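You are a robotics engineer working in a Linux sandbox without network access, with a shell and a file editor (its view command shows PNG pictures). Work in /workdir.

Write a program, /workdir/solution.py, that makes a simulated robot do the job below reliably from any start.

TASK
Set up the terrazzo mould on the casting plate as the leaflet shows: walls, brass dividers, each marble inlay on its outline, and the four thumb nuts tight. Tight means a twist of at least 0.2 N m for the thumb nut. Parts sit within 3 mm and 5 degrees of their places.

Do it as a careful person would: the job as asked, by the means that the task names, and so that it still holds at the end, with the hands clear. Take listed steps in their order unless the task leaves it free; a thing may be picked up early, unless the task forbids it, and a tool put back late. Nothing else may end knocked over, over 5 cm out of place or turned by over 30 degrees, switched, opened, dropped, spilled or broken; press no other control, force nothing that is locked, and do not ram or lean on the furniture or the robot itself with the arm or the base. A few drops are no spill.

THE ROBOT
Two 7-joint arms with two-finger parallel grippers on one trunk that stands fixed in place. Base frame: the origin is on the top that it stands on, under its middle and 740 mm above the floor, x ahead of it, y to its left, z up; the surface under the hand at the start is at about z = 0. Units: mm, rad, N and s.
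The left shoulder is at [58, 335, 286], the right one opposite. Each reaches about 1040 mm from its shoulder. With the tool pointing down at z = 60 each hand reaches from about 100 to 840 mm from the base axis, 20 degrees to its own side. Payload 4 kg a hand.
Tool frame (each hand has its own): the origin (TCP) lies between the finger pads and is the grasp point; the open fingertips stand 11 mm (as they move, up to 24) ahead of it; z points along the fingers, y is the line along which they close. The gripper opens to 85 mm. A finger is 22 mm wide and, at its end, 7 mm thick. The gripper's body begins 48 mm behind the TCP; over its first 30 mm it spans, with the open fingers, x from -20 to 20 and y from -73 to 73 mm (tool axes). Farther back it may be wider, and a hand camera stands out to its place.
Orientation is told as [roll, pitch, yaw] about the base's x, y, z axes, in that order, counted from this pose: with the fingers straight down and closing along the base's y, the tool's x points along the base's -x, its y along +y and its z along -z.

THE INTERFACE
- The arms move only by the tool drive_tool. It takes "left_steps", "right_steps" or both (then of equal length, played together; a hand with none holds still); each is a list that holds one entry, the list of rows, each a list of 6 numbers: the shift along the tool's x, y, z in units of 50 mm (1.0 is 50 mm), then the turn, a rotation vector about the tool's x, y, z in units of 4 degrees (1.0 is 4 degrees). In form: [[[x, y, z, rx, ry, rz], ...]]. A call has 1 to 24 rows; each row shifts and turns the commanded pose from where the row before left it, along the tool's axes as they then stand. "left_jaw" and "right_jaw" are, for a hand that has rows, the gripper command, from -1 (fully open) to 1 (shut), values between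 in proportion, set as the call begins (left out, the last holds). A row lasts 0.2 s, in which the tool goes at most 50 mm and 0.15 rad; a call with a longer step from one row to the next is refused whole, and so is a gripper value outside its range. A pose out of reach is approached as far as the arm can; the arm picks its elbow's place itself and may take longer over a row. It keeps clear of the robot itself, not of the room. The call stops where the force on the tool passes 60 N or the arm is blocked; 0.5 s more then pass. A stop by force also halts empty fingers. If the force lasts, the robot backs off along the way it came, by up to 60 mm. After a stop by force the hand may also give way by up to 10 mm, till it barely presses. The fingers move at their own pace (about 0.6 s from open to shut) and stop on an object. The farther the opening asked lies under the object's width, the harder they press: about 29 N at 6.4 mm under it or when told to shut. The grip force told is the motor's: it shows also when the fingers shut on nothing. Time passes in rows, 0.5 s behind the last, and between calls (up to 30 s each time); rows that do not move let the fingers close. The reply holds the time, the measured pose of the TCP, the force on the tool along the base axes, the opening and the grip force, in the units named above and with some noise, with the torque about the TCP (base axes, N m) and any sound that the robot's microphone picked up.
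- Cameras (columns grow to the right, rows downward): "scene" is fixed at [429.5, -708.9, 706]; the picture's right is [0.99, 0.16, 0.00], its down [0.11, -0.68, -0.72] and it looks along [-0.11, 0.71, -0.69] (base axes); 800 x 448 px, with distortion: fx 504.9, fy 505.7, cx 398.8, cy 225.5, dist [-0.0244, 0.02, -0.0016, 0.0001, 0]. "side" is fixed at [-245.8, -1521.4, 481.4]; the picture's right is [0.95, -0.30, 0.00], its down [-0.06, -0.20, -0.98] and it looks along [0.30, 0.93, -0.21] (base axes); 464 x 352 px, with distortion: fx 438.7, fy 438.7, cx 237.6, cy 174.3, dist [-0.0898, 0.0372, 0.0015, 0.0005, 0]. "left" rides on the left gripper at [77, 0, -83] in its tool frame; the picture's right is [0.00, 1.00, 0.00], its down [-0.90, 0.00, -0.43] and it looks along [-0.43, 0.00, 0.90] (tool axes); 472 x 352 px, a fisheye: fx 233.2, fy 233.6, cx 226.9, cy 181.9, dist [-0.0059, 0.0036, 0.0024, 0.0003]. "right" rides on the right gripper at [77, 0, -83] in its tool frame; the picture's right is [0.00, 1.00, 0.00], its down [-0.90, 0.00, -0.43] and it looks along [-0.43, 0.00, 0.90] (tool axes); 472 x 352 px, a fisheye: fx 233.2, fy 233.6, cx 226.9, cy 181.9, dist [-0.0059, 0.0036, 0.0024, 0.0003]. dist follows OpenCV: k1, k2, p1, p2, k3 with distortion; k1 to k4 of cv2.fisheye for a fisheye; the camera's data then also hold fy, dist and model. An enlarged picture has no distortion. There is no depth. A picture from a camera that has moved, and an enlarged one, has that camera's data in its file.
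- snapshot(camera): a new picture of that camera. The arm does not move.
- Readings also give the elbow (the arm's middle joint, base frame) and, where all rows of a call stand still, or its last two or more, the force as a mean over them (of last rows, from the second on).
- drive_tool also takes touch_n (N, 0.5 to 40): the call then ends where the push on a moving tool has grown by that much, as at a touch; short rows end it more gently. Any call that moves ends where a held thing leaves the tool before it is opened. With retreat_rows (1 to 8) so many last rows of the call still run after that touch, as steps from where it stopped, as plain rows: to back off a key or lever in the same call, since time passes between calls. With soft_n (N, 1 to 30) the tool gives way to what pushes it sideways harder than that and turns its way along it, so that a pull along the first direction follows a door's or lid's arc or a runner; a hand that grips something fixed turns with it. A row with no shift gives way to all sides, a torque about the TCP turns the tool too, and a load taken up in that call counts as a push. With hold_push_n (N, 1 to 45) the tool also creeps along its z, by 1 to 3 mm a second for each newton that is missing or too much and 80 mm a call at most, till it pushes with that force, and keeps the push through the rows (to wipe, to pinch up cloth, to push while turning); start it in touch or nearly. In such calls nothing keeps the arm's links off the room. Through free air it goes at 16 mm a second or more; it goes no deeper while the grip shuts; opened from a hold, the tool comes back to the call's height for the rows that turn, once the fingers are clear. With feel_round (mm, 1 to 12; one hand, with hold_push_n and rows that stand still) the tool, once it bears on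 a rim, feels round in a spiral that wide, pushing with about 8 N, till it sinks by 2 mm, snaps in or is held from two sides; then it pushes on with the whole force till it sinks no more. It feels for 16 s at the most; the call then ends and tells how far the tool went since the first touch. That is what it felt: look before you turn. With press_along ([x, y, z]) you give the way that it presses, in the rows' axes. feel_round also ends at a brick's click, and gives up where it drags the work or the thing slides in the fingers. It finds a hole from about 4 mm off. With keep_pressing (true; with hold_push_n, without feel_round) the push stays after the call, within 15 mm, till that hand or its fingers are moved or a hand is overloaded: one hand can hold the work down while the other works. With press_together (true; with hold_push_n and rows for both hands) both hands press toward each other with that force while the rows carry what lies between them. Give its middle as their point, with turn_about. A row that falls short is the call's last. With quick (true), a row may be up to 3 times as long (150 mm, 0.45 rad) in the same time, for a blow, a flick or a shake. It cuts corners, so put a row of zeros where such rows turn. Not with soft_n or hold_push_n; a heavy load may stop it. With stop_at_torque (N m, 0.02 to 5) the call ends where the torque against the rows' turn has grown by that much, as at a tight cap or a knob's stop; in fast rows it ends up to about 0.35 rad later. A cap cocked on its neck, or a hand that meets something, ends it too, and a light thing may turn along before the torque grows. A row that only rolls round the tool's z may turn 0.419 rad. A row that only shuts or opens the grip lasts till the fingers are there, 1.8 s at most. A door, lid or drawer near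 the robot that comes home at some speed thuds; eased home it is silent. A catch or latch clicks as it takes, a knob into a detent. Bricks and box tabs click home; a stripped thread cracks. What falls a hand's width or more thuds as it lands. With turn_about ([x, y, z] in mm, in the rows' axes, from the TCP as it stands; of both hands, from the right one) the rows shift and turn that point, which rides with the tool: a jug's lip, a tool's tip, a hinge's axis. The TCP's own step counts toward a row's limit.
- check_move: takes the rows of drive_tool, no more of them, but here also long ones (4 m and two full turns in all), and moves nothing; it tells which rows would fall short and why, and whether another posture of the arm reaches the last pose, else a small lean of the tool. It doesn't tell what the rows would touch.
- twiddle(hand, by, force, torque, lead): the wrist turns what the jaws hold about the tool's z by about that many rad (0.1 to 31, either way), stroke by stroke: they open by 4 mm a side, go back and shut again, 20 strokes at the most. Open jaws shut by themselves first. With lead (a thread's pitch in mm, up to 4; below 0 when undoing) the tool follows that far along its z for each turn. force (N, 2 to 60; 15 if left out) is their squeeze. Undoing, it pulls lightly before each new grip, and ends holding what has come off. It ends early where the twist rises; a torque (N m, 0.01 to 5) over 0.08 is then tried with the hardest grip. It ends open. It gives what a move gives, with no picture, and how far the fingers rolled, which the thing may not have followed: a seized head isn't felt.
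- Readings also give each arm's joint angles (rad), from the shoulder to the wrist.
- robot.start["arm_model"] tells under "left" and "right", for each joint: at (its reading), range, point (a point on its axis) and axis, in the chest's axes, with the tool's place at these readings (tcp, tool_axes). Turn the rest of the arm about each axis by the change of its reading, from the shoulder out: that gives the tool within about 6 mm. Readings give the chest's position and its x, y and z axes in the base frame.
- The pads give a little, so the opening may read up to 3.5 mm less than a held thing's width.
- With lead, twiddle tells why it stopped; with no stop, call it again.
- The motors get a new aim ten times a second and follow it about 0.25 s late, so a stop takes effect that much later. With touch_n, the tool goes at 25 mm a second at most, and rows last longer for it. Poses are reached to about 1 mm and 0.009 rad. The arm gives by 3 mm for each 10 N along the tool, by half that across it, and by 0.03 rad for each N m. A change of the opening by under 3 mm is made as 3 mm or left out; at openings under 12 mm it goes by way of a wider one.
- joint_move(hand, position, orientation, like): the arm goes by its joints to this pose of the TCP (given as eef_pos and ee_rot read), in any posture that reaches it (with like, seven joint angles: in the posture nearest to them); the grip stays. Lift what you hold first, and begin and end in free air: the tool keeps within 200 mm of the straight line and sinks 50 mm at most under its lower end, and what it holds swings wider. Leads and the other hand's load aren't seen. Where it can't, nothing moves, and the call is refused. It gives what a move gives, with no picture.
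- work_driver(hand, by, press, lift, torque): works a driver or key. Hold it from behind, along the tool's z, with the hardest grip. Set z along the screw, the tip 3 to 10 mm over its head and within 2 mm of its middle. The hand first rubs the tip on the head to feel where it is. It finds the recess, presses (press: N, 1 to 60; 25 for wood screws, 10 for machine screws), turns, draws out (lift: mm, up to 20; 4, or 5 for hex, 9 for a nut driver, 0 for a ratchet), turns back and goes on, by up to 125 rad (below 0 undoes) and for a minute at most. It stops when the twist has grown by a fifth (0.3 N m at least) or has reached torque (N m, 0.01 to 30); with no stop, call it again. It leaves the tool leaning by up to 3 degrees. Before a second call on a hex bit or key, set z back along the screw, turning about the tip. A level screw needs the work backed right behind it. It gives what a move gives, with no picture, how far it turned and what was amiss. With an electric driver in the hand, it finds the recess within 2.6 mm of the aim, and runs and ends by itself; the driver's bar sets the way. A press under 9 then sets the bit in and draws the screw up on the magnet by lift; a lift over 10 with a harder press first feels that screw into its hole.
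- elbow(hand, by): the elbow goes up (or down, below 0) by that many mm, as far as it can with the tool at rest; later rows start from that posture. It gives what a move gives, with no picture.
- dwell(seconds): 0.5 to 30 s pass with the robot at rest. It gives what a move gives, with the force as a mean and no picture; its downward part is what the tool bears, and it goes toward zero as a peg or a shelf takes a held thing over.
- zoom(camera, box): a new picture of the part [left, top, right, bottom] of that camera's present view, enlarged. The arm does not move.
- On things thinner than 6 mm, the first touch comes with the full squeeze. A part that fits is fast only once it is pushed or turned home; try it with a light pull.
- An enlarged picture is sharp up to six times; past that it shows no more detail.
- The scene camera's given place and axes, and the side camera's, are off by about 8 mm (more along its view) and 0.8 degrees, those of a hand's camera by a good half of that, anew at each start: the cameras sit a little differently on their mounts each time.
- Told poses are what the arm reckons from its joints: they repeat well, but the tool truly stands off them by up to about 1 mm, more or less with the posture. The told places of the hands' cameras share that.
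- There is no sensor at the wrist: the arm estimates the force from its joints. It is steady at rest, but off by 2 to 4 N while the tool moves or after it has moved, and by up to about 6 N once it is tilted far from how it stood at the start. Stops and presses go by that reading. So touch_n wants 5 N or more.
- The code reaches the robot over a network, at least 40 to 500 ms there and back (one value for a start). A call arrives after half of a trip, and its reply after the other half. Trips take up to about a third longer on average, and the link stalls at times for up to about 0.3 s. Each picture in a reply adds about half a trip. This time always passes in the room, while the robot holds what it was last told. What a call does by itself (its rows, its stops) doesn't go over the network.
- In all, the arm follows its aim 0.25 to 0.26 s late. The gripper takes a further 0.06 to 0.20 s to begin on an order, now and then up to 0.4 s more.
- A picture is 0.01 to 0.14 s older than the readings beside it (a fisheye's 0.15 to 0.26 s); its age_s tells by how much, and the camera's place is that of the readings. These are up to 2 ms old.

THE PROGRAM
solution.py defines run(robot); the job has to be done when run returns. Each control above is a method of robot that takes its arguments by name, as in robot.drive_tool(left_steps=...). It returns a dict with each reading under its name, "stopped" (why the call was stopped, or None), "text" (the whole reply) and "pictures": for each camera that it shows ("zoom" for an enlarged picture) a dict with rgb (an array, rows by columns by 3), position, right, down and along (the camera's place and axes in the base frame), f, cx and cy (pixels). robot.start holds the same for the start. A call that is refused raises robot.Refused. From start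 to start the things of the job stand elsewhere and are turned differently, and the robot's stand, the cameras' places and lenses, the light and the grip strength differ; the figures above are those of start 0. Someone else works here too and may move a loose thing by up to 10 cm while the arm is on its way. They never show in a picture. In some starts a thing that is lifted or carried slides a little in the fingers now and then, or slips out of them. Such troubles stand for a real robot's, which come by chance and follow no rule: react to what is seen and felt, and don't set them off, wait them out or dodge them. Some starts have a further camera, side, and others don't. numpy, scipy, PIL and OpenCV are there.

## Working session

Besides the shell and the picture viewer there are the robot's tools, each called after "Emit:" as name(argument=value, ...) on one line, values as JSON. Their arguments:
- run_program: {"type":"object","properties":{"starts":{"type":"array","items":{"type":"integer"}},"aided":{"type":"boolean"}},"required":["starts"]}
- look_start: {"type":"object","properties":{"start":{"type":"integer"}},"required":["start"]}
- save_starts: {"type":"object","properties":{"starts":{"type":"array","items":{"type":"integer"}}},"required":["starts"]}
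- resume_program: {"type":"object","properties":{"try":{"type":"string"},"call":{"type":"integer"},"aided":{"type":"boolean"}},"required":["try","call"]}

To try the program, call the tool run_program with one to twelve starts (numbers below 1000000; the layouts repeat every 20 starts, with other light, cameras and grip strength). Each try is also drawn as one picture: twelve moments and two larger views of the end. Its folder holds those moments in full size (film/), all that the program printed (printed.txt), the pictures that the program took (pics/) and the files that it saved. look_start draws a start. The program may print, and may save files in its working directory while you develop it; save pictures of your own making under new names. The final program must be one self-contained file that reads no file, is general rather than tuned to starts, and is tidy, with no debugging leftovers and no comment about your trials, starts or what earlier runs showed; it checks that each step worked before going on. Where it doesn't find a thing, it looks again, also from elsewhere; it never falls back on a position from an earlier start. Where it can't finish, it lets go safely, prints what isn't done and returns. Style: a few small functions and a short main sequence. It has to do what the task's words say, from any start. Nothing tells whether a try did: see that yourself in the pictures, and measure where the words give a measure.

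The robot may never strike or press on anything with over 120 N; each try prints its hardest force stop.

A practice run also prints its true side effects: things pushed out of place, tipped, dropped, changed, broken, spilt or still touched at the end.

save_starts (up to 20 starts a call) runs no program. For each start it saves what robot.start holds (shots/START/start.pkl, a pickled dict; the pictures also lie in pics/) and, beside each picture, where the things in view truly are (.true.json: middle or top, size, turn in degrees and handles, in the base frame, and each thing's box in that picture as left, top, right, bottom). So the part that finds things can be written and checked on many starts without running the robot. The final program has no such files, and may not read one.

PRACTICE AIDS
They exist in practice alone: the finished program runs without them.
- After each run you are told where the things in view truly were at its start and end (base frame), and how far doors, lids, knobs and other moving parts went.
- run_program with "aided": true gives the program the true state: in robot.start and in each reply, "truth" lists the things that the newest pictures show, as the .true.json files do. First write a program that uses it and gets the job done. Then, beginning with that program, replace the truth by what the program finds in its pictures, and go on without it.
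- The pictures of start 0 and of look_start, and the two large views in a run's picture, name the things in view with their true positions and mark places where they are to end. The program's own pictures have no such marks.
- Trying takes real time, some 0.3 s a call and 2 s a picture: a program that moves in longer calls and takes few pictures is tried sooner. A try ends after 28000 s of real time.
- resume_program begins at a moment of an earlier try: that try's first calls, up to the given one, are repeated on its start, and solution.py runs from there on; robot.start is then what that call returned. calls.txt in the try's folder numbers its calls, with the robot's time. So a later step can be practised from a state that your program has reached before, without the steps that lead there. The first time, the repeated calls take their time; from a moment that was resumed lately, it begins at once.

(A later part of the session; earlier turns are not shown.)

```bash
cd /workdir && ls && wc -l src/*.py dev_tail.py off.py && cat mk.sh && cat src/1_geometry.py src/2_things.py
```

```text
ba.py
base.py
cal.pkl
cams_011_0.pkl
cams_011_2.pkl
collect_tail.py
dev_tail.py
mk.sh
mv.py
off.py
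ov.py
pics
runs
shots
sl.py
solution.py
src
start0
t1.py
t10.py
t11.py
t12.py
t13.py
t2.py
t3.py
t4.py
t5.py
t6.py
t7.py
t8.py
t9.py
u.py
v
x0.pkl
y0.pkl
   68 src/1_geometry.py
  273 src/2_things.py
  149 src/3_vision.py
  152 src/4_finding.py
  176 src/5_arm.py
  113 src/6_planning.py
  118 src/7_bench.py
  170 src/8_job.py
   78 dev_tail.py
   72 off.py
 1369 total
#!/bin/bash
# mk.sh [final | extra tail files]
cd /workdir
if [ "$1" = final ]; then cat src/*.py > solution.py; else cat src/*.py dev_tail.py "$@" > solution.py; fi
python -c "import ast;ast.parse(open('solution.py').read())"
"""Sets up the terrazzo mould: walls, dividers, inlays and thumb nuts, in the leaflet's order.

Lengths are in mm. A pose is a 4 x 4 matrix in the base frame. A thing's own frame has its
origin under its middle, x along its length and z up.
"""
import functools
import itertools
from dataclasses import dataclass, field, replace

import cv2
import numpy as np
from scipy import ndimage, optimize
from scipy.spatial.transform import Rotation

PI = np.pi
DOWN = np.diag([1.0, -1.0, -1.0, 1.0])


# ---------------------------------------------------------------- geometry

def frame(x=0.0, y=0.0, z=0.0, yaw=0.0):
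    c, s = np.cos(yaw), np.sin(yaw)
    return np.array([[c, -s, 0, x], [s, c, 0, y], [0, 0, 1, z], [0, 0, 0, 1.0]])


def motion(twist):
    """The pose for a shift and a rotation vector."""
    pose = frame(*twist[:3])
    pose[:3, :3] = Rotation.from_rotvec(twist[3:]).as_matrix()
    return pose


def turn(axis, angle):
    return motion(np.eye(6)[3 + axis] * angle)


def between(a, b):
    """The shift and rotation vector from pose a to pose b, in a's axes."""
    step = inverse(a) @ b
    return np.r_[step[:3, 3], Rotation.from_matrix(step[:3, :3]).as_rotvec()]


def inverse(pose):
    return np.linalg.inv(pose)


def apply(pose, points):
    return np.asarray(points, float) @ pose[:3, :3].T + pose[:3, 3]


def heading(pose):
    return np.arctan2(pose[1, 0], pose[0, 0])


def wrap(angle, period=2 * PI):
    return (angle + period / 2) % period - period / 2


def norm(vectors):
    return np.linalg.norm(vectors, axis=-1)


def unit(vectors):
    return vectors / np.maximum(norm(vectors), 1e-9)[..., None]


def grid(*axes):
    return np.stack(np.meshgrid(*axes, indexing="ij"), -1).reshape(-1, len(axes))


# ---------------------------------------------------------------- solids

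@dataclass
class Solid:
    """A box with its middle at pose; its upright edges are rounded with radius `corner`."""
    pose: np.ndarray
    half: np.ndarray
    corner: float = 0.0

    def moved(self, pose):
        return Solid(pose @ self.pose, self.half, self.corner)

    def distance(self, points):
        out = np.abs(apply(inverse(self.pose), points)) - self.half
        flat = out[..., :2] + self.corner
        side = norm(np.maximum(flat, 0)) + np.minimum(flat.max(-1), 0) - self.corner
        both = np.stack([side, out[..., 2]], -1)
        return norm(np.maximum(both, 0)) + np.minimum(both.max(-1), 0)

    def hides(self, points, eye):
        start = apply(inverse(self.pose), eye)
        ray = apply(inverse(self.pose), points) - start + 1e-9
        a, b = (-self.half - start) / ray, (self.half - start) / ray
        enter, leave = np.minimum(a, b).max(-1), np.maximum(a, b).min(-1)
        return (enter < leave) & (enter > 0) & (enter < 1 - 1.5 / norm(ray))

    def skin(self, spacing):
        """Points all over the surface."""
        points = grid(*[np.linspace(-h, h, int(2 * h / spacing) + 2) for h in self.half])
        points = points[(np.abs(points) > self.half - 1e-6).any(1)]
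        core = np.clip(points[:, :2], self.corner - self.half[:2], self.half[:2] - self.corner)
        bulge = points[:, :2] - core
        points[:, :2] = core + unit(bulge) * np.minimum(norm(bulge), self.corner)[:, None]
        return apply(self.pose, points)


def box(xs, ys, zs, corner=0.0):
    ends = np.array([xs, ys, zs], float)
    return Solid(frame(*ends.mean(1)), np.abs(ends[:, 1] - ends[:, 0]) / 2, corner)


def post(radius, bottom, top, x=0.0, y=0.0):
    return box((x - radius, x + radius), (y - radius, y + radius), (bottom, top), radius)


def clearance(points, solids):
    """The least distance from any of the points to any of the solids, up to 40."""
    points = np.ascontiguousarray(points.reshape(-1, 3).T)
    low, high, least = points.min(1), points.max(1), 40.0
    for solid in solids:
        middle, extent = solid.pose[:3, 3], np.abs(solid.pose[:3, :3]) @ solid.half + max(least, 0)
        if (middle + extent > low).all() and (middle - extent < high).all():
            near = (np.abs(points - middle[:, None]) < extent[:, None]).all(0)
            least = solid.distance(points[:, near].T).min(initial=least)
    return least


def tip_reach(gap):
    """How far the fingertips stand ahead of the TCP at this opening."""
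    return 11 + 0.93 * (np.sqrt(57.1 ** 2 - (gap / 2 - 4.9) ** 2) - 43)


def hand_solids(gap):
    """The fingers with their links, the gripper's body and its cameras, in the tool frame."""
    tip, solids = tip_reach(gap), []
    for side in (1, -1):
        for width, inner, outer, zs in ((11, 0, 7, (tip - 39, tip)), (8, 7, 13, (tip - 39, tip - 7)),
                                        (18, 4, 18, (-55, tip - 40)), (13, 18, 33, (-55, tip - 42)),
                                        (13, 33, max(34, 56 - gap / 2), (-55, tip - 54))):
            solids.append(box((-width, width), side * (gap / 2 + np.array([inner, outer])), zs))
    return solids + [box((-20, 20), (-73, 73), (-92, -56)), box((-52, 38), (-42, 42), (-120, -80), 25),
                     box((58, 98), (-18, 18), (-118, -78)), box((35, 78), (-46, 46), (-170, -130)),
                     post(44, -310, -120)]


# ---------------------------------------------------------------- what the things look like

def ngon(sides, radius, x=0.0, y=0.0):
    angles = np.arange(sides) * 2 * PI / sides
    return np.c_[x + radius * np.cos(angles), y + radius * np.sin(angles)]


def oblong(length, width, slots=(), depth=0.0):
    """An outline, anticlockwise, with slots (middle, width) cut into its +y side."""
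    x, y = length / 2, width / 2
    corners = [(-x, y), (-x, -y), (x, -y), (x, y)]
    for middle, wide in sorted(slots, reverse=True):
        a, b = middle + wide / 2, middle - wide / 2
        corners += [(a, y), (a, y - depth), (b, y - depth), (b, y)]
    return np.array(corners, float)


def edge(a, b, faces=((0, 0, 1), (0, 0, 1)), style=0, spacing=2.5):
    """Samples along an edge, a row each: point, direction, the two faces' normals and the style.

    Style 0 is a step in colour, 1 a printed line, 2 an edge that shows only in silhouette.
    """
    a, b = np.array(a, float), np.array(b, float)
    count = max(1, int(norm(b - a) / spacing))
    shares = (np.arange(count) + 1.0) / (count + 1)
    return np.array([np.r_[a + (b - a) * t, unit(b - a), faces[0], faces[1], style] for t in shares])


def moved_edges(pose, edges):
    vectors = [edges[:, k:k + 3] @ pose[:3, :3].T for k in (3, 6, 9)]
    return np.column_stack([apply(pose, edges[:, :3]), *vectors, edges[:, 12]])


def sides_of(outline):
    for a, b in zip(outline, np.roll(outline, -1, 0)):
        yield a, b, np.r_[unit(b - a)[::-1] * [1, -1], 0]


def marks(outline, z, style=0, up=1):
    faces = [(0, 0, up)] * 2
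    return np.vstack([edge([*a, z], [*b, z], faces, style) for a, b, _ in sides_of(outline)])


def prism(outline, bottom, top, spacing=2.5):
    sides, rows = list(sides_of(outline)), []
    for (a, b, out), (_, _, before) in zip(sides, sides[-1:] + sides):
        fine = spacing if norm(b - a) > 15 or len(outline) > 28 else 1.2
        rows += [edge([*a, top], [*b, top], [out, (0, 0, 1)], 0, fine),
                 edge([*a, bottom], [*b, bottom], [out, (0, 0, -1)], 0, 2 * fine),
                 edge([*a, bottom], [*a, top], [out, before], 2, 3)]
    return np.vstack(rows)


def notches(places, half_width, ys, z, up=1):
    return np.vstack([edge((x + side * half_width, ys[0], z), (x + side * half_width, ys[1], z), [(0, 0, up)] * 2, 0, 0.7)
                      for x in places for side in (1, -1)])


@dataclass(eq=False)
class Kind:
    name: str
    colour: str
    outline: np.ndarray          # of the top face
    height: float
    symmetry: int                # turns about z that leave it alike; 0 for a round thing
    count: int
    edges: np.ndarray = None
    solids: list = None
    core: tuple = ()             # solids that hide some of its own edges

    def __post_init__(self):
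        self.half = np.r_[self.outline.max(0), self.height / 2]
        self.top = np.c_[grid(np.linspace(-0.8, 0.8, 9), [-0.4, 0, 0.4]) * self.half[:2], np.full(27, self.height)]
        if self.edges is None:
            self.edges = prism(self.outline, 0, self.height)
        if self.solids is None:
            corner = {0: self.half[0], 6: 11}.get(self.symmetry, 0)
            self.solids = [Solid(frame(z=self.height / 2), self.half, corner)]

    @property
    def turns(self):
        """The turns about z that leave it alike."""
        count = self.symmetry or 24
        return [frame(yaw=2 * PI * k / count) for k in range(count)]

    def skin(self):
        return self.solids[0].skin(6)

    def gripped(self):
        """The kind with more weight on its cross edges, which alone tell how it lies along the fingers."""
        across = (np.abs(self.edges[:, 4]) > 0.9) | (self.symmetry not in (1, 2))
        return replace(self, edges=np.vstack([self.edges[~across][::3], *[self.edges[across]] * 3]))


def side_wall():
    outline = oblong(306, 24, [(x, 6) for x in (-58, 0, 58)] + [(-121, 13.4), (121, 13.4)], 5)
    holes = [marks(ngon(20, 4.5, x), z, up=up) for x in (-139, 139) for z, up in ((28, 1), (0, -1))]
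    lips = [notches((-58, 0, 58), 1.9, (7, 12), 25.5), notches((-121, 121), 5.5, (7, 12), 25.5)]
    return Kind("side wall", "white", outline, 28, 1, 2, np.vstack([prism(outline, 0, 28, 4), *holes, *lips]),
                core=[box((-130, 130), (-10, 6.5), (1, 27.5))])


def end_wall():
    outline = oblong(123, 10, [(0, 6)], 4)
    return Kind("end wall", "orange", outline, 28, 1, 2, np.vstack([prism(outline, 0, 28), notches([0], 1.9, (1, 5), 25.5)]),
                core=[box((-30, 30), (-3, 0.5), (1, 27.5))])


def divider(name, length, count, top_notches=()):
    """A strip with bevelled lower corners; the parts between top notches are bevelled above too."""
    x = length / 2
    top = [(x, 22), (x - 1.2, 24)] if top_notches else [(x, 24)]
    top += [(middle + dx, z) for middle in top_notches for dx, z in ((3.1, 24), (1.9, 22), (-1.9, 22), (-3.1, 24)) if middle + dx > 0]
    half = np.array([(x - 1.2, 0), (x, 2), *top])
    sides = list(sides_of(np.vstack([half, half[::-1] * [-1, 1]])))
    rows = []
    for (a, b, out), (_, _, before) in zip(sides, sides[-1:] + sides):
        rows += [edge([*a, z], [*b, z], [out, (0, 0, z / 1.5)]) for z in (-1.5, 1.5) if norm(b - a) > 5]
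        rows += [edge([*a, -1.5], [*a, 1.5], [out, before], 0, 0.7)]
    return Kind(name, "brass", oblong(length, 3), 24, 2, count, moved_edges(turn(0, PI / 2), np.vstack(rows)))


def nut():
    head = ngon(32, 14)
    edges = np.vstack([prism(head, 8, 19.7), marks(ngon(24, 4.3), 20)])
    return Kind("thumb nut", "brass", head, 20, 0, 4, edges)


def plate():
    lines = [marks(shape, 0, style=1) for shape in PLATE_MARKS]
    tips = [marks(ngon(16, 3.1, x, y), STUD) for x, y in STUDS]
    outline = oblong(326, 196)
    solids = [box((-163, 163), (-98, 98), (-PLATE_TOP, 0))] + [post(4, 0, STUD, x, y) for x, y in STUDS]
    return Kind("plate", "white", outline, 0, 2, 1, np.vstack(lines + tips + [marks(outline - np.sign(outline) / 2, 0)[::2]]), solids)


def leaflet():
    """A sheet on a stand; its frame lies under the middle of the foot edge, with y to the back."""
    lean = frame(z=2) @ turn(0, np.radians(60))
    corners = apply(lean, [(-212, 304, 0), (-212, 0, 0), (212, 0, 0), (212, 304, 0)])
    edges = np.vstack([edge(a, b, [lean[:3, 2]] * 2, spacing=6) for a, b in zip(corners, corners[1:])])
    solids = [box((-214, 214), (0, 306), (-8, 0)).moved(lean), box((-214, 214), (0, 200), (0, 4)),
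              box((-214, 214), (40, 152), (0, 65)), box((-214, 214), (90, 152), (0, 150))]
    return Kind("leaflet", "white", oblong(424, 4), 2, 1, 1, edges, solids)


PLATE_TOP, STUD = 15.0, 41.0
STUDS = [(x, y) for y in (70, -70) for x in (139, -139)]
SIDE_WALL, END_WALL, NUT = side_wall(), end_wall(), nut()
LONG_DIVIDER, SHORT_DIVIDER = divider("long divider", 238, 1, (58, 0)), divider("short divider", 123, 3)
BLACK = Kind("black hexagon inlay", "black", ngon(6, 15), 24, 6, 2)
BLUE = Kind("blue round inlay", "blue", ngon(32, 13), 24, 0, 2)
RED = Kind("red square inlay", "red", oblong(24, 24), 24, 4, 2)
GREEN = Kind("green round inlay", "green", ngon(32, 13), 24, 0, 2)
DIVIDERS, INLAYS = [LONG_DIVIDER, SHORT_DIVIDER], [BLACK, BLUE, RED, GREEN]

# The leaflet's plan in the plate's frame: x runs to the reader's right, y away from the reader.
HALF_TURNS = (frame(), frame(yaw=PI))
INLAY_PLACES = [(kind, half @ frame(x, 29, 0, PI / 4 * (kind is RED)))
                for kind, x in zip(INLAYS, (-87, -29, 29, 87)) for half in HALF_TURNS]
STEPS = [[(SIDE_WALL, half @ frame(y=-70)) for half in HALF_TURNS],
         [(END_WALL, half @ frame(x=121, yaw=PI / 2)) for half in HALF_TURNS],
         [(LONG_DIVIDER, frame())],
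         [(SHORT_DIVIDER, frame(x=x, yaw=PI / 2)) for x in (-58, 0, 58)],
         INLAY_PLACES,
         [(NUT, frame(x, y, 28)) for x, y in STUDS]]
PARTS = [SIDE_WALL, END_WALL, *DIVIDERS, *INLAYS, NUT]

PLATE_MARKS = [{BLACK: ngon(6, 17.05), RED: ngon(4, 18.9)}.get(kind, ngon(32, 14.95)) + pose[:2, 3] for kind, pose in INLAY_PLACES]
PLATE, LEAFLET = plate(), leaflet()
JAR = Kind("jar", "black", ngon(32, 37), 95, 0, 1)
RACK = Kind("rack", "green", oblong(160, 109), 6, 2, 1,
            np.vstack([marks(oblong(160, 109), 6)] + [marks(oblong(160, 18) + (0, y), 18) for y in (-45, 45)]),
            [box((-80, 80), (-55, 55), (0, 6))] + [box((-80, 80), (y - 9, y + 9), (0, 18)) for y in (-45, 45)])
BACK = Kind("wall of the room", "white", oblong(1200, 2), 0, 1, 1, edge((-650, 0, 0), (600, 0, 0), spacing=6),
            [box((-1500, 1500), (0, 200), (0, 1500))])
TABLE = box((-2000, 2000), (-2000, 2000), (-100, 0))
TRUNK = [post(49, 0, 60), box((-130, 62), (-32, 32), (0, 120)),
         box((-22, 22), (-22, 22), (0, 900)).moved(frame(z=100) @ turn(1, -0.24))]


@dataclass(eq=False)
class Thing:
    kind: Kind
    pose: np.ndarray
    score: float = 1.0

    @property
    def solids(self):
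        return [solid.moved(self.pose) for solid in self.kind.solids]


def solids_of(things):
    return [solid for thing in things for solid in thing.solids]
```

```bash
cd /workdir && cat src/3_vision.py src/4_finding.py
```

```text
# ---------------------------------------------------------------- pictures and fitting

@dataclass
class Camera:
    """What is known of a hand's camera: its pose in the tool frame, and its colour cast."""
    mount: np.ndarray
    balance: np.ndarray = field(default_factory=lambda: np.ones(3))


def told_pose(picture):
    pose = np.eye(4)
    pose[:3] = np.c_[picture["right"], picture["down"], picture["along"], picture["position"]]
    return pose


class View:
    """An enlarged picture, with the solids of the hand that stand in its way."""

    def __init__(self, picture, camera, tool, gap):
        self.camera, self.tool, self.hand = camera, tool, [solid.moved(tool) for solid in hand_solids(gap)]
        self.focal, self.centre = picture["f"], np.array([picture["cx"], picture["cy"]])
        rgb = picture["rgb"].astype(np.float32)
        self.rgb = cv2.GaussianBlur(rgb * (170 / np.percentile(rgb.mean(2), 70)), (0, 0), 0.9)
        self.size = np.array(rgb.shape[1::-1])
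        self.maps = None

    @property
    def pose(self):
        return self.tool @ self.camera.mount

    def pixels(self, points):
        local = apply(inverse(self.pose), points)
        return local[..., :2] / np.maximum(local[..., 2:], 1.0) * self.focal + self.centre

    def sees(self, points, solids=()):
        pixels = self.pixels(points)
        seen = ((pixels > 3) & (pixels < self.size - 4)).all(-1)
        for solid in [*self.hand, *solids]:
            seen[seen] = ~solid.hides(points[seen], self.pose[:3, 3])
        return seen

    def sample(self, pixels, image=None):
        pixels = pixels.astype(np.float32)
        return cv2.remap(self.rgb if image is None else image, pixels[..., 0], pixels[..., 1], cv2.INTER_CUBIC,
                         borderMode=cv2.BORDER_REPLICATE)

    def edge_maps(self):
        """How much each pixel looks like a step, in eight directions, and like a dark line."""
        if self.maps is None:
            gy, gx = np.gradient(self.rgb, axis=(0, 1))
            steps = np.array([norm(gx * np.cos(a) + gy * np.sin(a)) for a in np.arange(8) * PI / 8], np.float32)
            steps = np.maximum(steps - 0.7 * np.roll(steps, 4, 0), 0)
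            line = cv2.morphologyEx(self.rgb.mean(2), cv2.MORPH_BLACKHAT, np.ones((9, 9), np.uint8))
            self.maps = np.array([cv2.GaussianBlur(m / (m + 12), (0, 0), 1.0) for m in [*steps, line]])
        return self.maps


class Trace:
    """A model's edges as they should lie in one view, and how they move with the model."""

    def __init__(self, view, edges, pose, solids):
        eye = apply(inverse(pose), view.pose[:3, 3])
        ray = unit(eye - edges[:, :3])
        first, second = (ray * edges[:, 6:9]).sum(1), (ray * edges[:, 9:12]).sum(1)
        facing = np.where(edges[:, 12] == 2, first * second < 0, np.maximum(first, second) > 0.12)
        edges = edges[facing & (norm(np.cross(ray, edges[:, 3:6])) > 0.2)]
        edges = edges[view.sees(apply(pose, edges[:, :3]), solids)]
        self.view, self.points, self.line = view, edges[:, :3], edges[:, 12] == 1
        self.pixels = self.project(pose)
        self.normal = unit(view.pixels(apply(pose, self.points + edges[:, 3:6] * 0.1)) - self.pixels)[:, ::-1] * [1, -1]
        self.flow = np.stack([(self.project(pose @ motion(d * 1e-4)) - self.pixels) * 1e4 for d in np.eye(6)], -1)

    def project(self, pose):
        return self.view.pixels(apply(pose, self.points))

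    def rate(self, twists, stride):
        """The edge strength under the model for each of many trial motions."""
        maps, pick = self.view.edge_maps(), slice(None, None, stride)
        direction = np.round(np.arctan2(self.normal[pick, 1], self.normal[pick, 0]) * 8 / PI).astype(int) % 8
        layer = np.where(self.line[pick], 8, direction)[:, None]
        u, v = [np.clip(self.pixels[pick, k, None] + self.flow[pick, k] @ twists.T + 0.5, 0, self.view.size[k] - 1).astype(np.int32)
                for k in (0, 1)]
        return maps[layer, v, u].sum(0)

    def peaks(self):
        """Across each sample: where the picture has edges (in pixels) and how clear they are."""
        offsets = np.arange(-6, 6.1, 0.5)
        across = self.pixels[:, None] + offsets[:, None] * self.normal[:, None]
        along = self.normal[:, None, ::-1] * [1, -1]
        colours = np.mean([self.view.sample(across + k * along) for k in (-1, 0, 1)], 0)
        grey = colours.mean(2)
        step = norm(colours[:, 2:] - colours[:, :-2])[:, 2:-2]
        dark = grey[:, 6:] + grey[:, :-6] - 2 * grey[:, 3:-3]
        response = np.where(self.line[:, None], dark, step)
        a, b, c = response[:, :-2], response[:, 1:-1], response[:, 2:]
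        is_peak = (b > a) & (b >= c) & (b > 0)
        where = offsets[4:-4] + 0.25 * (a - c) / np.where(is_peak, a - 2 * b + c, np.inf)
        return where, np.where(is_peak, b ** 2 / (b ** 2 + 7.0 ** 2), 0)


def traces_of(views, kind, pose, solids):
    solids = [*solids, *(solid.moved(pose) for solid in kind.core)]
    traces = [Trace(view, kind.edges, pose, solids) for view in views]
    return [trace for trace in traces if len(trace.points) >= 6]


def search(traces, slack):
    """The best of a grid of motions, each within its slack."""
    speed = np.percentile(norm(np.vstack([t.flow for t in traces]).transpose(0, 2, 1)), 80, axis=0) + 1e-6
    pitch = 2.0
    while np.prod(2 * (slack * speed // pitch) + 1) > 25000:
        pitch *= 1.1
    twists = grid(*[np.arange(-n, n + 1) * pitch / s for n, s in zip(slack * speed // pitch, speed)])
    stride = sum(len(t.points) for t in traces) // 250 + 1
    rating = sum(trace.rate(twists, stride) for trace in traces)
    return twists[np.argmax(rating * (1 - 0.02 * ((twists / (slack + 1e-9)) ** 2).sum(1)))]


def refine(traces, slack, strayed, widths):
    """The motion that draws the model onto the nearest edges, and each sample's support."""
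    slope = np.vstack([(t.flow * t.normal[..., None]).sum(1) for t in traces])
    where, clear = [np.vstack(part) for part in zip(*[t.peaks() for t in traces])]
    prior, twist = 12 / (slack + 1e-7) ** 2, np.zeros(6)
    for width in widths:
        match = clear * np.exp(-0.5 * ((where - (slope @ twist)[:, None]) / width) ** 2)
        share = match / (match.sum(1, keepdims=True) + 0.3)
        twist = np.linalg.solve(slope.T @ (slope * share.sum(1)[:, None]) + np.diag(prior * 0.1),
                                slope.T @ (share * where).sum(1) - prior * 0.1 * strayed)
    return twist, (clear * (np.abs(where - (slope @ twist)[:, None]) < 1.2)).max(1)


def fit(views, kind, guess, slack, solids=()):
    """The thing of this kind near the guess; slack bounds its shift and turn in its own axes.

    Its score is the share of its visible edges that the pictures bear out.
    """
    slack = np.array(slack, float) * [1, 1, 1, 1, 1, kind.symmetry > 0]
    traces = traces_of(views, kind, guess, solids)
    if not traces:
        return Thing(kind, guess, 0.0)
    pose, support = guess @ motion(search(traces, slack)), [0.0]
    for widths in ((2, 1.7, 1.4, 1.2), (1.2, 1, 0.8, 0.8)):
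        traces = traces_of(views, kind, pose, solids)
        if traces:
            twist, support = refine(traces, slack, between(guess, pose), widths)
            pose = pose @ motion(twist)
    return Thing(kind, pose, np.sum(support) / (len(support) + 4))


# ---------------------------------------------------------------- finding things on the bench

HUES = {"green": (138, 25, 0.05), "blue": (-117, 25, 0.04), "red": (16, 13, 0.13), "orange": (46, 9, 0.42), "brass": (75, 12, 0.38)}
SURE = 0.5                       # the score from which a fit is believed
CELL = 1.5                       # mm to a pixel of a plan view
BENCH = grid(np.arange(-120, 800, CELL), np.arange(-700, 700, CELL)).reshape(-1, int(1400 / CELL) + 1, 2)


def plan_view(views, picture_of, z, solids=(), backdrop=()):
    """The mean of the views' pictures, laid on the level plane at height z.

    It leaves out what the solids hide and what is seen against the backdrop's solids.
    """
    points = np.dstack([BENCH, np.full(BENCH.shape[:2], z)])
    total, count = np.zeros((2, *BENCH.shape[:2]), np.float32)
    for view in views:
        few, eye = points[1::3, 1::3], view.pose[:3, 3]
        seen = view.sees(few, solids) & view.sees(eye + (few - eye) * eye[2] / (eye[2] - z), backdrop)
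        seen = cv2.resize(seen.astype(np.float32), BENCH.shape[1::-1]) > 0.5
        total += seen * view.sample(view.pixels(points), picture_of(view))
        count += seen
    return total / (count + 0.05)


def stencil(shapes, yaw, draw):
    """The shapes, turned by yaw and drawn on the plan view's grid, with a sum of one."""
    reach = int(max(norm(shape).max() for shape in shapes) / CELL) + 8
    canvas = np.zeros((2 * reach + 1, 2 * reach + 1), np.uint8)
    turned = [(shape @ frame(yaw=yaw)[:2, :2].T / CELL + reach)[:, ::-1] for shape in shapes]
    draw(canvas, [np.round(shape * 16).astype(np.int32) for shape in turned])
    return canvas.astype(np.float32) / canvas.sum()


def filled(canvas, shapes):
    cv2.fillPoly(canvas, shapes, 255, cv2.LINE_AA, 4)


def outlined(canvas, shapes):
    cv2.polylines(canvas, shapes, True, 255, 1, cv2.LINE_AA, 4)


def best_matches(plan, shapes, yaws, draw, count, apart):
    """The poses at which the shapes stand out most from their surroundings in the plan view."""
    best, best_yaw = np.zeros((2, *plan.shape), np.float32)
    for yaw in yaws:
        inside = stencil(shapes, yaw, draw)
        around = (cv2.dilate(inside, np.ones((11, 11))) > 0) & (cv2.dilate(inside, np.ones((3, 3))) == 0)
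        match = cv2.filter2D(plan, -1, inside - 0.8 * around.astype(np.float32) / around.sum(), borderType=cv2.BORDER_CONSTANT)
        best_yaw[match > best] = yaw
        best = np.maximum(best, match)
    peaks = np.argwhere((best == ndimage.maximum_filter(best, int(apart / CELL))) & (best > 0.25 * best.max()))
    peaks = sorted(map(tuple, peaks), key=lambda at: -best[at])
    return [frame(*BENCH[at], 0, best_yaw[at]) for at in peaks[:count]]


def find_plate(views):
    plan = plan_view(views, lambda view: view.edge_maps()[8], PLATE_TOP)
    guesses = best_matches(cv2.GaussianBlur(plan, (0, 0), 1.5), PLATE_MARKS, np.radians(np.arange(-180, 0, 3)), outlined, 3, 40)
    fits = [fit([view], PLATE, guess @ frame(z=PLATE_TOP), [12, 12, 12, 0, 0, 0.05]) for guess in guesses for view in views]
    plate = max(fits, key=lambda thing: thing.score)
    return frame(*plate.pose[:2, 3], PLATE_TOP, heading(plate.pose)) if plate.score > 0.5 else None


def calibrate(camera, views, guess):
    """Learns the camera's true mount and colour cast from views of the plate; gives the plate's pose."""
    points, sightings, greys = np.c_[grid([-100, -35, 35, 100], [-45, 0, 45]), np.zeros(12)], [], []
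    for view in views:
        plate = fit([view], PLATE, guess, [20, 20, 22, 0.025, 0.025, 0.04])
        spots = apply(plate.pose, points)
        if plate.score > 0.5:
            sightings.append((view, view.pixels(spots)))
            greys.append(np.median(view.sample(view.pixels(spots[view.sees(spots)])[None])[0], 0))
    if len(sightings) < 4:
        return None

    def misfit(unknowns):
        camera.mount = told @ motion(unknowns[:6])
        spots = apply(guess @ frame(*unknowns[6:8], 0, unknowns[8]), points)
        return np.r_[np.concatenate([(view.pixels(spots) - seen).ravel() for view, seen in sightings]), unknowns[3:6] * 100]

    told = camera.mount
    unknowns = optimize.least_squares(misfit, np.zeros(9), loss="soft_l1", f_scale=2, x_scale="jac").x
    grey = np.median(unit(np.array(greys)), 0)
    camera.mount, camera.balance = told @ motion(unknowns[:6]), grey.mean() / grey
    return guess @ frame(*unknowns[6:8], 0, unknowns[8])


def likeness(rgb, colour):
    """How much white-balanced pixels look like the colour, from 0 to 1."""
    logs = np.log(np.maximum(rgb, 0) + 8)
    u, v, light = logs[..., 0] - logs[..., 1], logs[..., 1] - logs[..., 2], logs.mean(-1)
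    strength = np.hypot(u, v)
    if colour in ("white", "black"):
        return ramp(strength, 0.19, 0.1) * (ramp(light, 5.05, 5.3) if colour == "white" else ramp(light, 5.35, 5.15))
    hue, spread, faint = HUES[colour]
    off = np.abs(wrap(np.degrees(np.arctan2(v, u)) - hue, 360))
    glare = 0.8 * ramp(light, 5.28, 5.4) * (colour == "brass")
    return np.maximum(ramp(off, spread + 8, spread) * ramp(strength, faint, 1.4 * faint + 0.03), glare)


def ramp(values, zero, one):
    return np.clip((values - zero) / (one - zero), 0, 1).astype(np.float32)


def colour_share(views, thing, solids):
    """The share of the thing's top that shows its colour."""
    kind, shares = thing.kind, [0.0] * 3
    points = apply(thing.pose, kind.top)
    for view in views:
        seen = points[view.sees(points, solids)]
        if len(seen):
            shares += list(likeness(view.sample(view.pixels(seen)[None])[0] * view.camera.balance, kind.colour))
    return np.mean(shares)


def examine(views, kind, guess, slack, solids):
    """Fits the thing near the guess, either way round; its score also counts its colour."""
    ways = HALF_TURNS if kind.symmetry == 1 else HALF_TURNS[:1]
    thing = max((fit(views, kind, guess @ way, slack, solids) for way in ways), key=lambda thing: thing.score)
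    thing.score *= min(1.0, colour_share(views, thing, solids) / 0.5)
    return thing


def room_round(thing, solids):
    return clearance(apply(thing.pose, np.vstack([thing.kind.top, (0, 0, 2)])), solids)


def find(views, kind, count, solids):
    """Up to so many upright things of the kind that stand clear of the solids and of each other."""
    yaws = np.arange(0, PI / max(1, kind.symmetry // 2), min(3 / kind.half[0], 0.2)) if kind.symmetry else [0]
    slack, found, sure = [4 + kind.half[0] / 10, 6, 0, 0, 0, 7 / kind.half[0]], [], []
    for floor in (0, RACK.height) if kind in DIVIDERS else (0,):
        plan = plan_view(views, lambda view: likeness(view.rgb * view.camera.balance, kind.colour), floor + kind.height - 2,
                         solids, solids if kind in INLAYS else ())
        guesses = [guess @ frame(z=floor) for guess in best_matches(plan, [kind.outline], yaws, filled, count + 7, 36)]
        found += [examine(views, kind, guess, slack, solids) for guess in guesses if room_round(Thing(kind, guess), solids) > -2.5]
    for thing in sorted(found, key=lambda thing: -thing.score):
        if thing.score > (SURE if kind in PARTS else 0.25) and room_round(thing, [*solids, *solids_of(sure)]) > -0.5:
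            sure.append(thing)
    return sure[:count]


def find_furniture(views, plate, solids):
    """The leaflet and the room's wall, which stand behind the plate, the rack and the jar."""
    guesses = [plate @ frame(x, y, -PLATE_TOP) for x in (-150, -50, 50, 150) for y in (130, 160, 190, 220)]
    leaflet = max((fit(views, LEAFLET, guess, [55, 17, 0, 0, 0, 0.1]) for guess in guesses), key=lambda thing: thing.score)
    things = [leaflet, fit(views, BACK, plate @ frame(0, 380, -PLATE_TOP), [0, 40, 0, 0, 0, 0.01], leaflet.solids)]
    for kind in (RACK, JAR):
        things += find(views, kind, 1, [*solids, *solids_of(things)])
    return things
```

```bash
cd /workdir && cat src/5_arm.py src/6_planning.py
```

```text
# ---------------------------------------------------------------- the arms

WRIST = 310.0                    # from the TCP back to the wrist's centre
HIGH = 320.0                     # a height of the TCP that clears all on the bench
ROW = np.array([50.0] * 3 + [np.radians(4)] * 3)


class Trouble(Exception):
    """A step didn't go as planned."""


@functools.cache
def hand_points(gap):
    return np.vstack([solid.skin(4 if solid.pose[2, 3] > -20 else 14) for solid in hand_solids(gap)])


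def rows_along(poses):
    return [[float(value) for value in between(a, b) / ROW] for a, b in zip(poses, poses[1:])]


def raised(pose, height):
    return frame(z=height) @ pose


class Arm:
    """One arm. Its long moves are planned in polar terms round its own foot."""

    def __init__(self, robot, name, readings):
        self.robot, self.name, self.readings = robot, name, readings
        self.load = None         # the thing that it holds, with its pose in the tool frame
        model = robot.start["arm_model"][name]
        self.shoulder = np.r_[model["point"][0][:2], 0] + robot.start["chest position"]
        self.roll_sense = np.sign(np.dot(model["axis"][6], model["tool_axes"][2]))
        self.side = np.sign(self.shoulder[1])
        self.column = post(50, 0, 340, *self.shoulder[:2])
        self.lens = robot.start["pictures"][name]
        self.camera = Camera(inverse(self.pose) @ told_pose(self.lens))
        self.rest = frame(270, self.side * 570, HIGH, self.side * PI / 2) @ DOWN

    def reading(self, what):
        return self.readings[f"{self.name}_{what}"]

    @property
    def pose(self):
        pose = frame(*self.reading("eef_pos"))
        pose[:3, :3] = Rotation.from_euler("xyz", self.reading("ee_rot")).as_matrix() * [-1, 1, -1]
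        return pose

    @property
    def gap(self):
        return float(np.clip(self.reading("finger_gap"), 0, 85))

    def call(self, control, **arguments):
        reply = getattr(self.robot, control)(**arguments)
        self.readings.update(reply)
        return reply

    def drive(self, poses, **options):
        """Goes through the poses; tells why it was stopped, if it was."""
        rows = rows_along([self.pose, *poses])
        for first in range(0, len(rows), 24):
            stopped = self.call("drive_tool", **{self.name + "_steps": [rows[first:first + 24]]}, **options)["stopped"]
            if stopped:
                return stopped
        return None

    def line(self, goal, step=30.0, **options):
        start, twist = self.pose, between(self.pose, goal)
        count = int(max(norm(twist[:3]) / step, norm(twist[3:]) / 0.1)) + 1
        return self.drive([start @ motion(twist * share) for share in np.linspace(0, 1, count + 1)[1:]] + [goal], **options)

    def move(self, goal, step=30.0):
        """A straight move that has to get through."""
        stopped = self.line(goal, step)
        if stopped:
            raise Trouble(stopped)

    def settle(self, goal):
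        """Works off what is left of the error, down to the smallest step that the arm makes."""
        for _ in range(4):
            error = between(self.pose, goal)
            large = np.abs(error) > [0.5, 0.5, 0.8, 0.007, 0.007, 0.005]
            if not large.any():
                return
            self.move(self.pose @ motion(error * np.where(large, 0.8, 0.2)))

    def holding(self, pose):
        """The tool's pose that brings the load to this pose."""
        return pose @ inverse(self.load.pose)

    def open_to(self, gap):
        self.drive([self.pose], **{self.name + "_jaw": float(np.clip(1 - gap / 42.5, -1, 1))})

    def polar(self, pose):
        """The wrist's radius and bearing, the TCP's height, and the tool's spin and lean against that bearing."""
        wrist = (apply(pose, [0, 0, -WRIST]) - self.shoulder)[:2]
        bearing = np.arctan2(wrist[1], wrist[0])
        local = frame(yaw=-bearing) @ pose
        lean = unit(np.array([local[1, 2], -local[0, 2], 0])) * np.arccos(np.clip(-local[2, 2], -1, 1))
        return np.r_[norm(wrist), bearing, pose[2, 3], heading(motion(np.r_[0, 0, 0, -lean]) @ local), lean[:2]]

    def unpolar(self, values):
        radius, bearing, height, spin = values[:4]
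        pose = frame(yaw=bearing) @ motion(np.r_[0, 0, 0, values[4:], 0]) @ frame(yaw=spin) @ DOWN
        pose[:3, 3] = *(apply(frame(*self.shoulder, bearing), [radius, 0, 0]) + WRIST * pose[:3, 2])[:2], height
        return pose

    def stretch(self, pose):
        return norm(apply(pose, [0, 0, -WRIST]) - self.shoulder)

    def strain(self, pose):
        """How awkward the pose is: 0 at ease, infinite out of reach."""
        stretch = self.stretch(pose)
        if not 262 < stretch < 715:
            return np.inf
        radius, bearing, _, spin = np.abs(self.polar(pose)[:4])
        if radius < 200 or bearing > 2.6 or spin > 2.75:
            return np.inf
        return max(0, 300 - stretch, stretch - 620) / 40 + max(0, spin - 2.3) * 4 + stretch / 2000

    def route(self, goal, solids, lowest=0.0):
        """The lowest way to the goal on which the hand and its load keep clear of the solids."""
        start, end = self.polar(self.pose), self.polar(goal)
        roll = self.roll_sense * self.reading("joint angles")[6]
        start[3] = wrap(start[3] + roll) - roll
        body = np.vstack([hand_points(self.gap)[::2]] + ([apply(self.load.pose, self.load.kind.skin)] if self.load else []))
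        margin = min(12, *(clearance(apply(pose, body), solids) - 1.5 for pose in (self.pose, goal)))
        low = max(lowest, min(start[2], end[2]))
        for height in np.arange(low, max(low, HIGH) + 40, 25):
            for radius in (None, 400, 265):
                keys = np.array([start, start, start, end, end, end])
                keys[1:5, 2] = np.maximum(keys[1:5, 2], height)
                keys[2:4, 0] = radius or keys[2:4, 0]
                poses = [pose for a, b in zip(keys, keys[1:]) for pose in self.sweep(a, b)]
                if all(250 < self.stretch(pose) < 728 for pose in poses):
                    if clearance(np.array([apply(pose, body) for pose in poses]), solids) > margin:
                        return poses[1::2] + [goal]
        return None

    def sweep(self, a, b):
        """Poses between two sets of polar values, two to a row, with a pause at the end."""
        change = np.abs(b - a)
        length = norm([change[0], change[1] * max(a[0], b[0]), change[2]]) + norm(change[4:]) * WRIST
        count = np.ceil(max(length / 38, (abs(b[1] + b[3] - a[1] - a[3]) + norm(change[4:])) / 0.13) - 1e-9)
        return [self.unpolar(a + (b - a) * min(1, k / (2 * count))) for k in range(1, 2 * int(count) + 3) if count]

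    def reaches(self, poses):
        poses = poses[:-2][::len(poses) // 20 + 1] + poses[-2:]
        reply = self.robot.check_move(**{self.name + "_steps": [rows_along([self.pose, *poses])]})
        return "fall short" not in reply["text"]

    def follow(self, route):
        stopped = self.drive(route) if route else "no clear way"
        if stopped or norm(between(self.pose, route[-1])[:3]) > 12:
            raise Trouble(stopped or "the arm fell short")

    def travel(self, goal, solids, lowest=0.0):
        self.follow(self.route(goal, solids, lowest))

    def view(self, box):
        """An enlarged picture of a part of the hand camera's view."""
        box = np.clip(box, 0, self.lens["rgb"].shape[1::-1] * 2)
        picture = self.robot.zoom(camera=self.name, box=[int(side) for side in box])["pictures"]["zoom"]
        return View(picture, self.camera, self.pose, self.gap)

    def view_of(self, points):
        local = apply(inverse(self.pose @ self.camera.mount), points)
        angle = np.minimum(np.arctan2(norm(local[:, :2]), local[:, 2]), 0.8)
        pixels = unit(local[:, :2]) * angle[:, None] * self.lens["f"] + (self.lens["cx"], self.lens["cy"])
        pixels = np.clip(pixels, 20, np.array(self.lens["rgb"].shape[1::-1]) - 20)
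        return self.view(np.r_[pixels.min(0) - 20, pixels.max(0) + 20])

    def wide_views(self):
        return [self.view(box) for box in ([50, 45, 240, 235], [214, 45, 404, 235])]


# ---------------------------------------------------------------- choosing how to take a thing

RELAY = 8.0                      # the cost of setting a thing down on the way


@dataclass(eq=False)
class Plan:
    cost: float
    arm: Arm
    thing: Thing                 # turned so that the fingers close along its y
    grip: np.ndarray             # the tool's pose in the thing's frame
    opening: float
    way: np.ndarray              # from the grasp to the place from which the hand looks and comes
    target: np.ndarray = None    # None: the thing has to be set down and taken anew

    @property
    def grasp(self):
        return self.thing.pose @ self.grip

    @property
    def hover(self):
        return frame(*self.way) @ self.grasp


def width_of(kind):
    return 2 * kind.half[1]


def release_gap(kind):
    return max(13.0, width_of(kind) + 3.6)


@functools.cache
def grips_of(kind):
    """The tool's possible poses in the thing's frame, each with its cost, the cheapest first."""
    offsets = {SIDE_WALL: (0, 25, 45, 70), END_WALL: (0, 20, 45), LONG_DIVIDER: (0, 25, 45, 75), SHORT_DIVIDER: (0, 20, 40)}
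    offsets = {sign * offset for offset in offsets.get(kind, (0,)) for sign in (1, -1)}
    depths = [(depth, cost) for depth, cost in ((18, 0), (13, 0.3), (9.5, 1), (7, 2), (5.5, 3)) if depth <= kind.height - 6]
    rolls = (0, 12, -12, 24, -24) if kind in (SIDE_WALL, END_WALL, LONG_DIVIDER) else (0,)
    spins = HALF_TURNS if kind.symmetry == 1 else HALF_TURNS[:1]
    grips = []
    for offset, (depth, cost), pitch, roll, spin in itertools.product(offsets, depths, range(-60, 61, 15), rolls, spins):
        pose = (frame(offset, 0, kind.height - depth + 5) @ spin @ DOWN @ turn(0, np.radians(roll))
                @ turn(1, np.radians(pitch)) @ frame(z=5 - tip_reach(width_of(kind))))
        lean = RELAY + abs(pitch) / 15 + abs(roll) / 2 if pitch or roll else 0
        grips.append((cost + (offset / 30) ** 2 + (offset < 0) + lean, pose))
    return sorted(grips, key=lambda grip: grip[0])


def crowding(room):
    return np.inf if room < 1.0 else 0.7 * max(0, 6 - room)


def best_target(arm, kind, grip, target, solids):
    """The cost and the best of the alike ways round in which the arm can set the thing at the target."""
    hand, options = apply(grip, hand_points(release_gap(kind))), [(np.inf, None)]
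    for pose in (target @ spin for spin in kind.turns):
        strain = max(arm.strain(raised(pose @ grip, height)) for height in (0, 60))
        if strain < np.inf:
            options.append((strain + crowding(clearance(apply(pose, hand), solids)), pose))
    return min(options, key=lambda option: option[0])


def approaches(arm, thing, grip, solids):
    """The ways in which the arm can come at the thing with this grip, each with its cost and opening."""
    kind, grasp = thing.kind, thing.pose @ grip
    upright = grasp[2, 2] < -0.999
    for direction in [np.array([0, 0, 1.0])] + ([] if upright else [-grasp[:3, 2]]):
        way = direction * (50 + 0.6 * kind.half[0])
        strain = max(arm.strain(grasp), arm.strain(frame(*way) @ grasp))
        if strain == np.inf or not upright and clearance(apply(frame(*way / 5) @ thing.pose, kind.skin), solids) < 1:
            continue
        steps = np.outer((0, 0.2, 0.4, 0.7, 1), way)[:, None]
        for spare in (15, 8):
            opening = max(13, width_of(kind) + spare)
            hand = apply(grasp, hand_points(opening))
            if upright or clearance(hand + steps, thing.solids) > 1:
                cost = crowding(clearance(hand, solids))
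                if cost < np.inf:
                    yield strain + max(cost, crowding(clearance(hand + steps[1:], solids))) + 0.1 * (15 - spare), opening, way


def plans_for(arms, thing, target, solids, ceiling=np.inf):
    """Plans to take the thing to the target or at least to pick it up, the cheapest first."""
    kind, waiting = thing.kind, []
    for grip_cost, grip in grips_of(kind):
        waiting.sort(key=lambda plan: plan.cost)
        while waiting and waiting[0].cost <= grip_cost + 1:
            yield waiting.pop(0)
        if grip_cost >= ceiling:
            break
        for arm in arms:
            end_cost, end = best_target(arm, kind, grip, target, solids) if grip[2, 2] < -0.999 else (0, None)
            for turned in (Thing(kind, thing.pose @ spin) for spin in kind.turns):
                waiting += [Plan(grip_cost + cost + (RELAY if end_cost == np.inf else end_cost), arm, turned, grip, opening, way, end)
                            for cost, opening, way in approaches(arm, turned, grip, solids) if cost < np.inf]
    yield from sorted(waiting, key=lambda plan: plan.cost)


def free_spot(arms, arm, kind, grip, target, solids):
    """A place on the bench where this arm can set the thing down and from which it can go to the target."""
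    spots = [frame(x, y, 0, yaw) for x, y, yaw in grid(np.arange(160, 600, 40), np.arange(-440, 441, 40), np.arange(12) * PI / 6)]
    spots = [spot for spot in spots if max(arm.strain(raised(spot @ grip, height)) for height in (0, 80)) < 1.5]
    spots.sort(key=lambda spot: norm((spot - arm.pose)[:2, 3]) + norm((spot - target)[:2, 3]) + 20 * norm(between(arm.pose, spot @ grip)[3:]))
    hand, others = apply(grip, hand_points(release_gap(kind) + 10)), [solid for solid in solids if solid is not TABLE]
    for room in (35, 15):
        for spot in spots:
            if clearance(apply(spot, kind.skin), others) > room and clearance(apply(spot, hand), others) > 10:
                if any(plan.target is not None for plan in itertools.islice(plans_for(arms, Thing(kind, spot), target, solids, RELAY), 1)):
                    return spot
    raise Trouble(f"no room to set down the {kind.name}")
```

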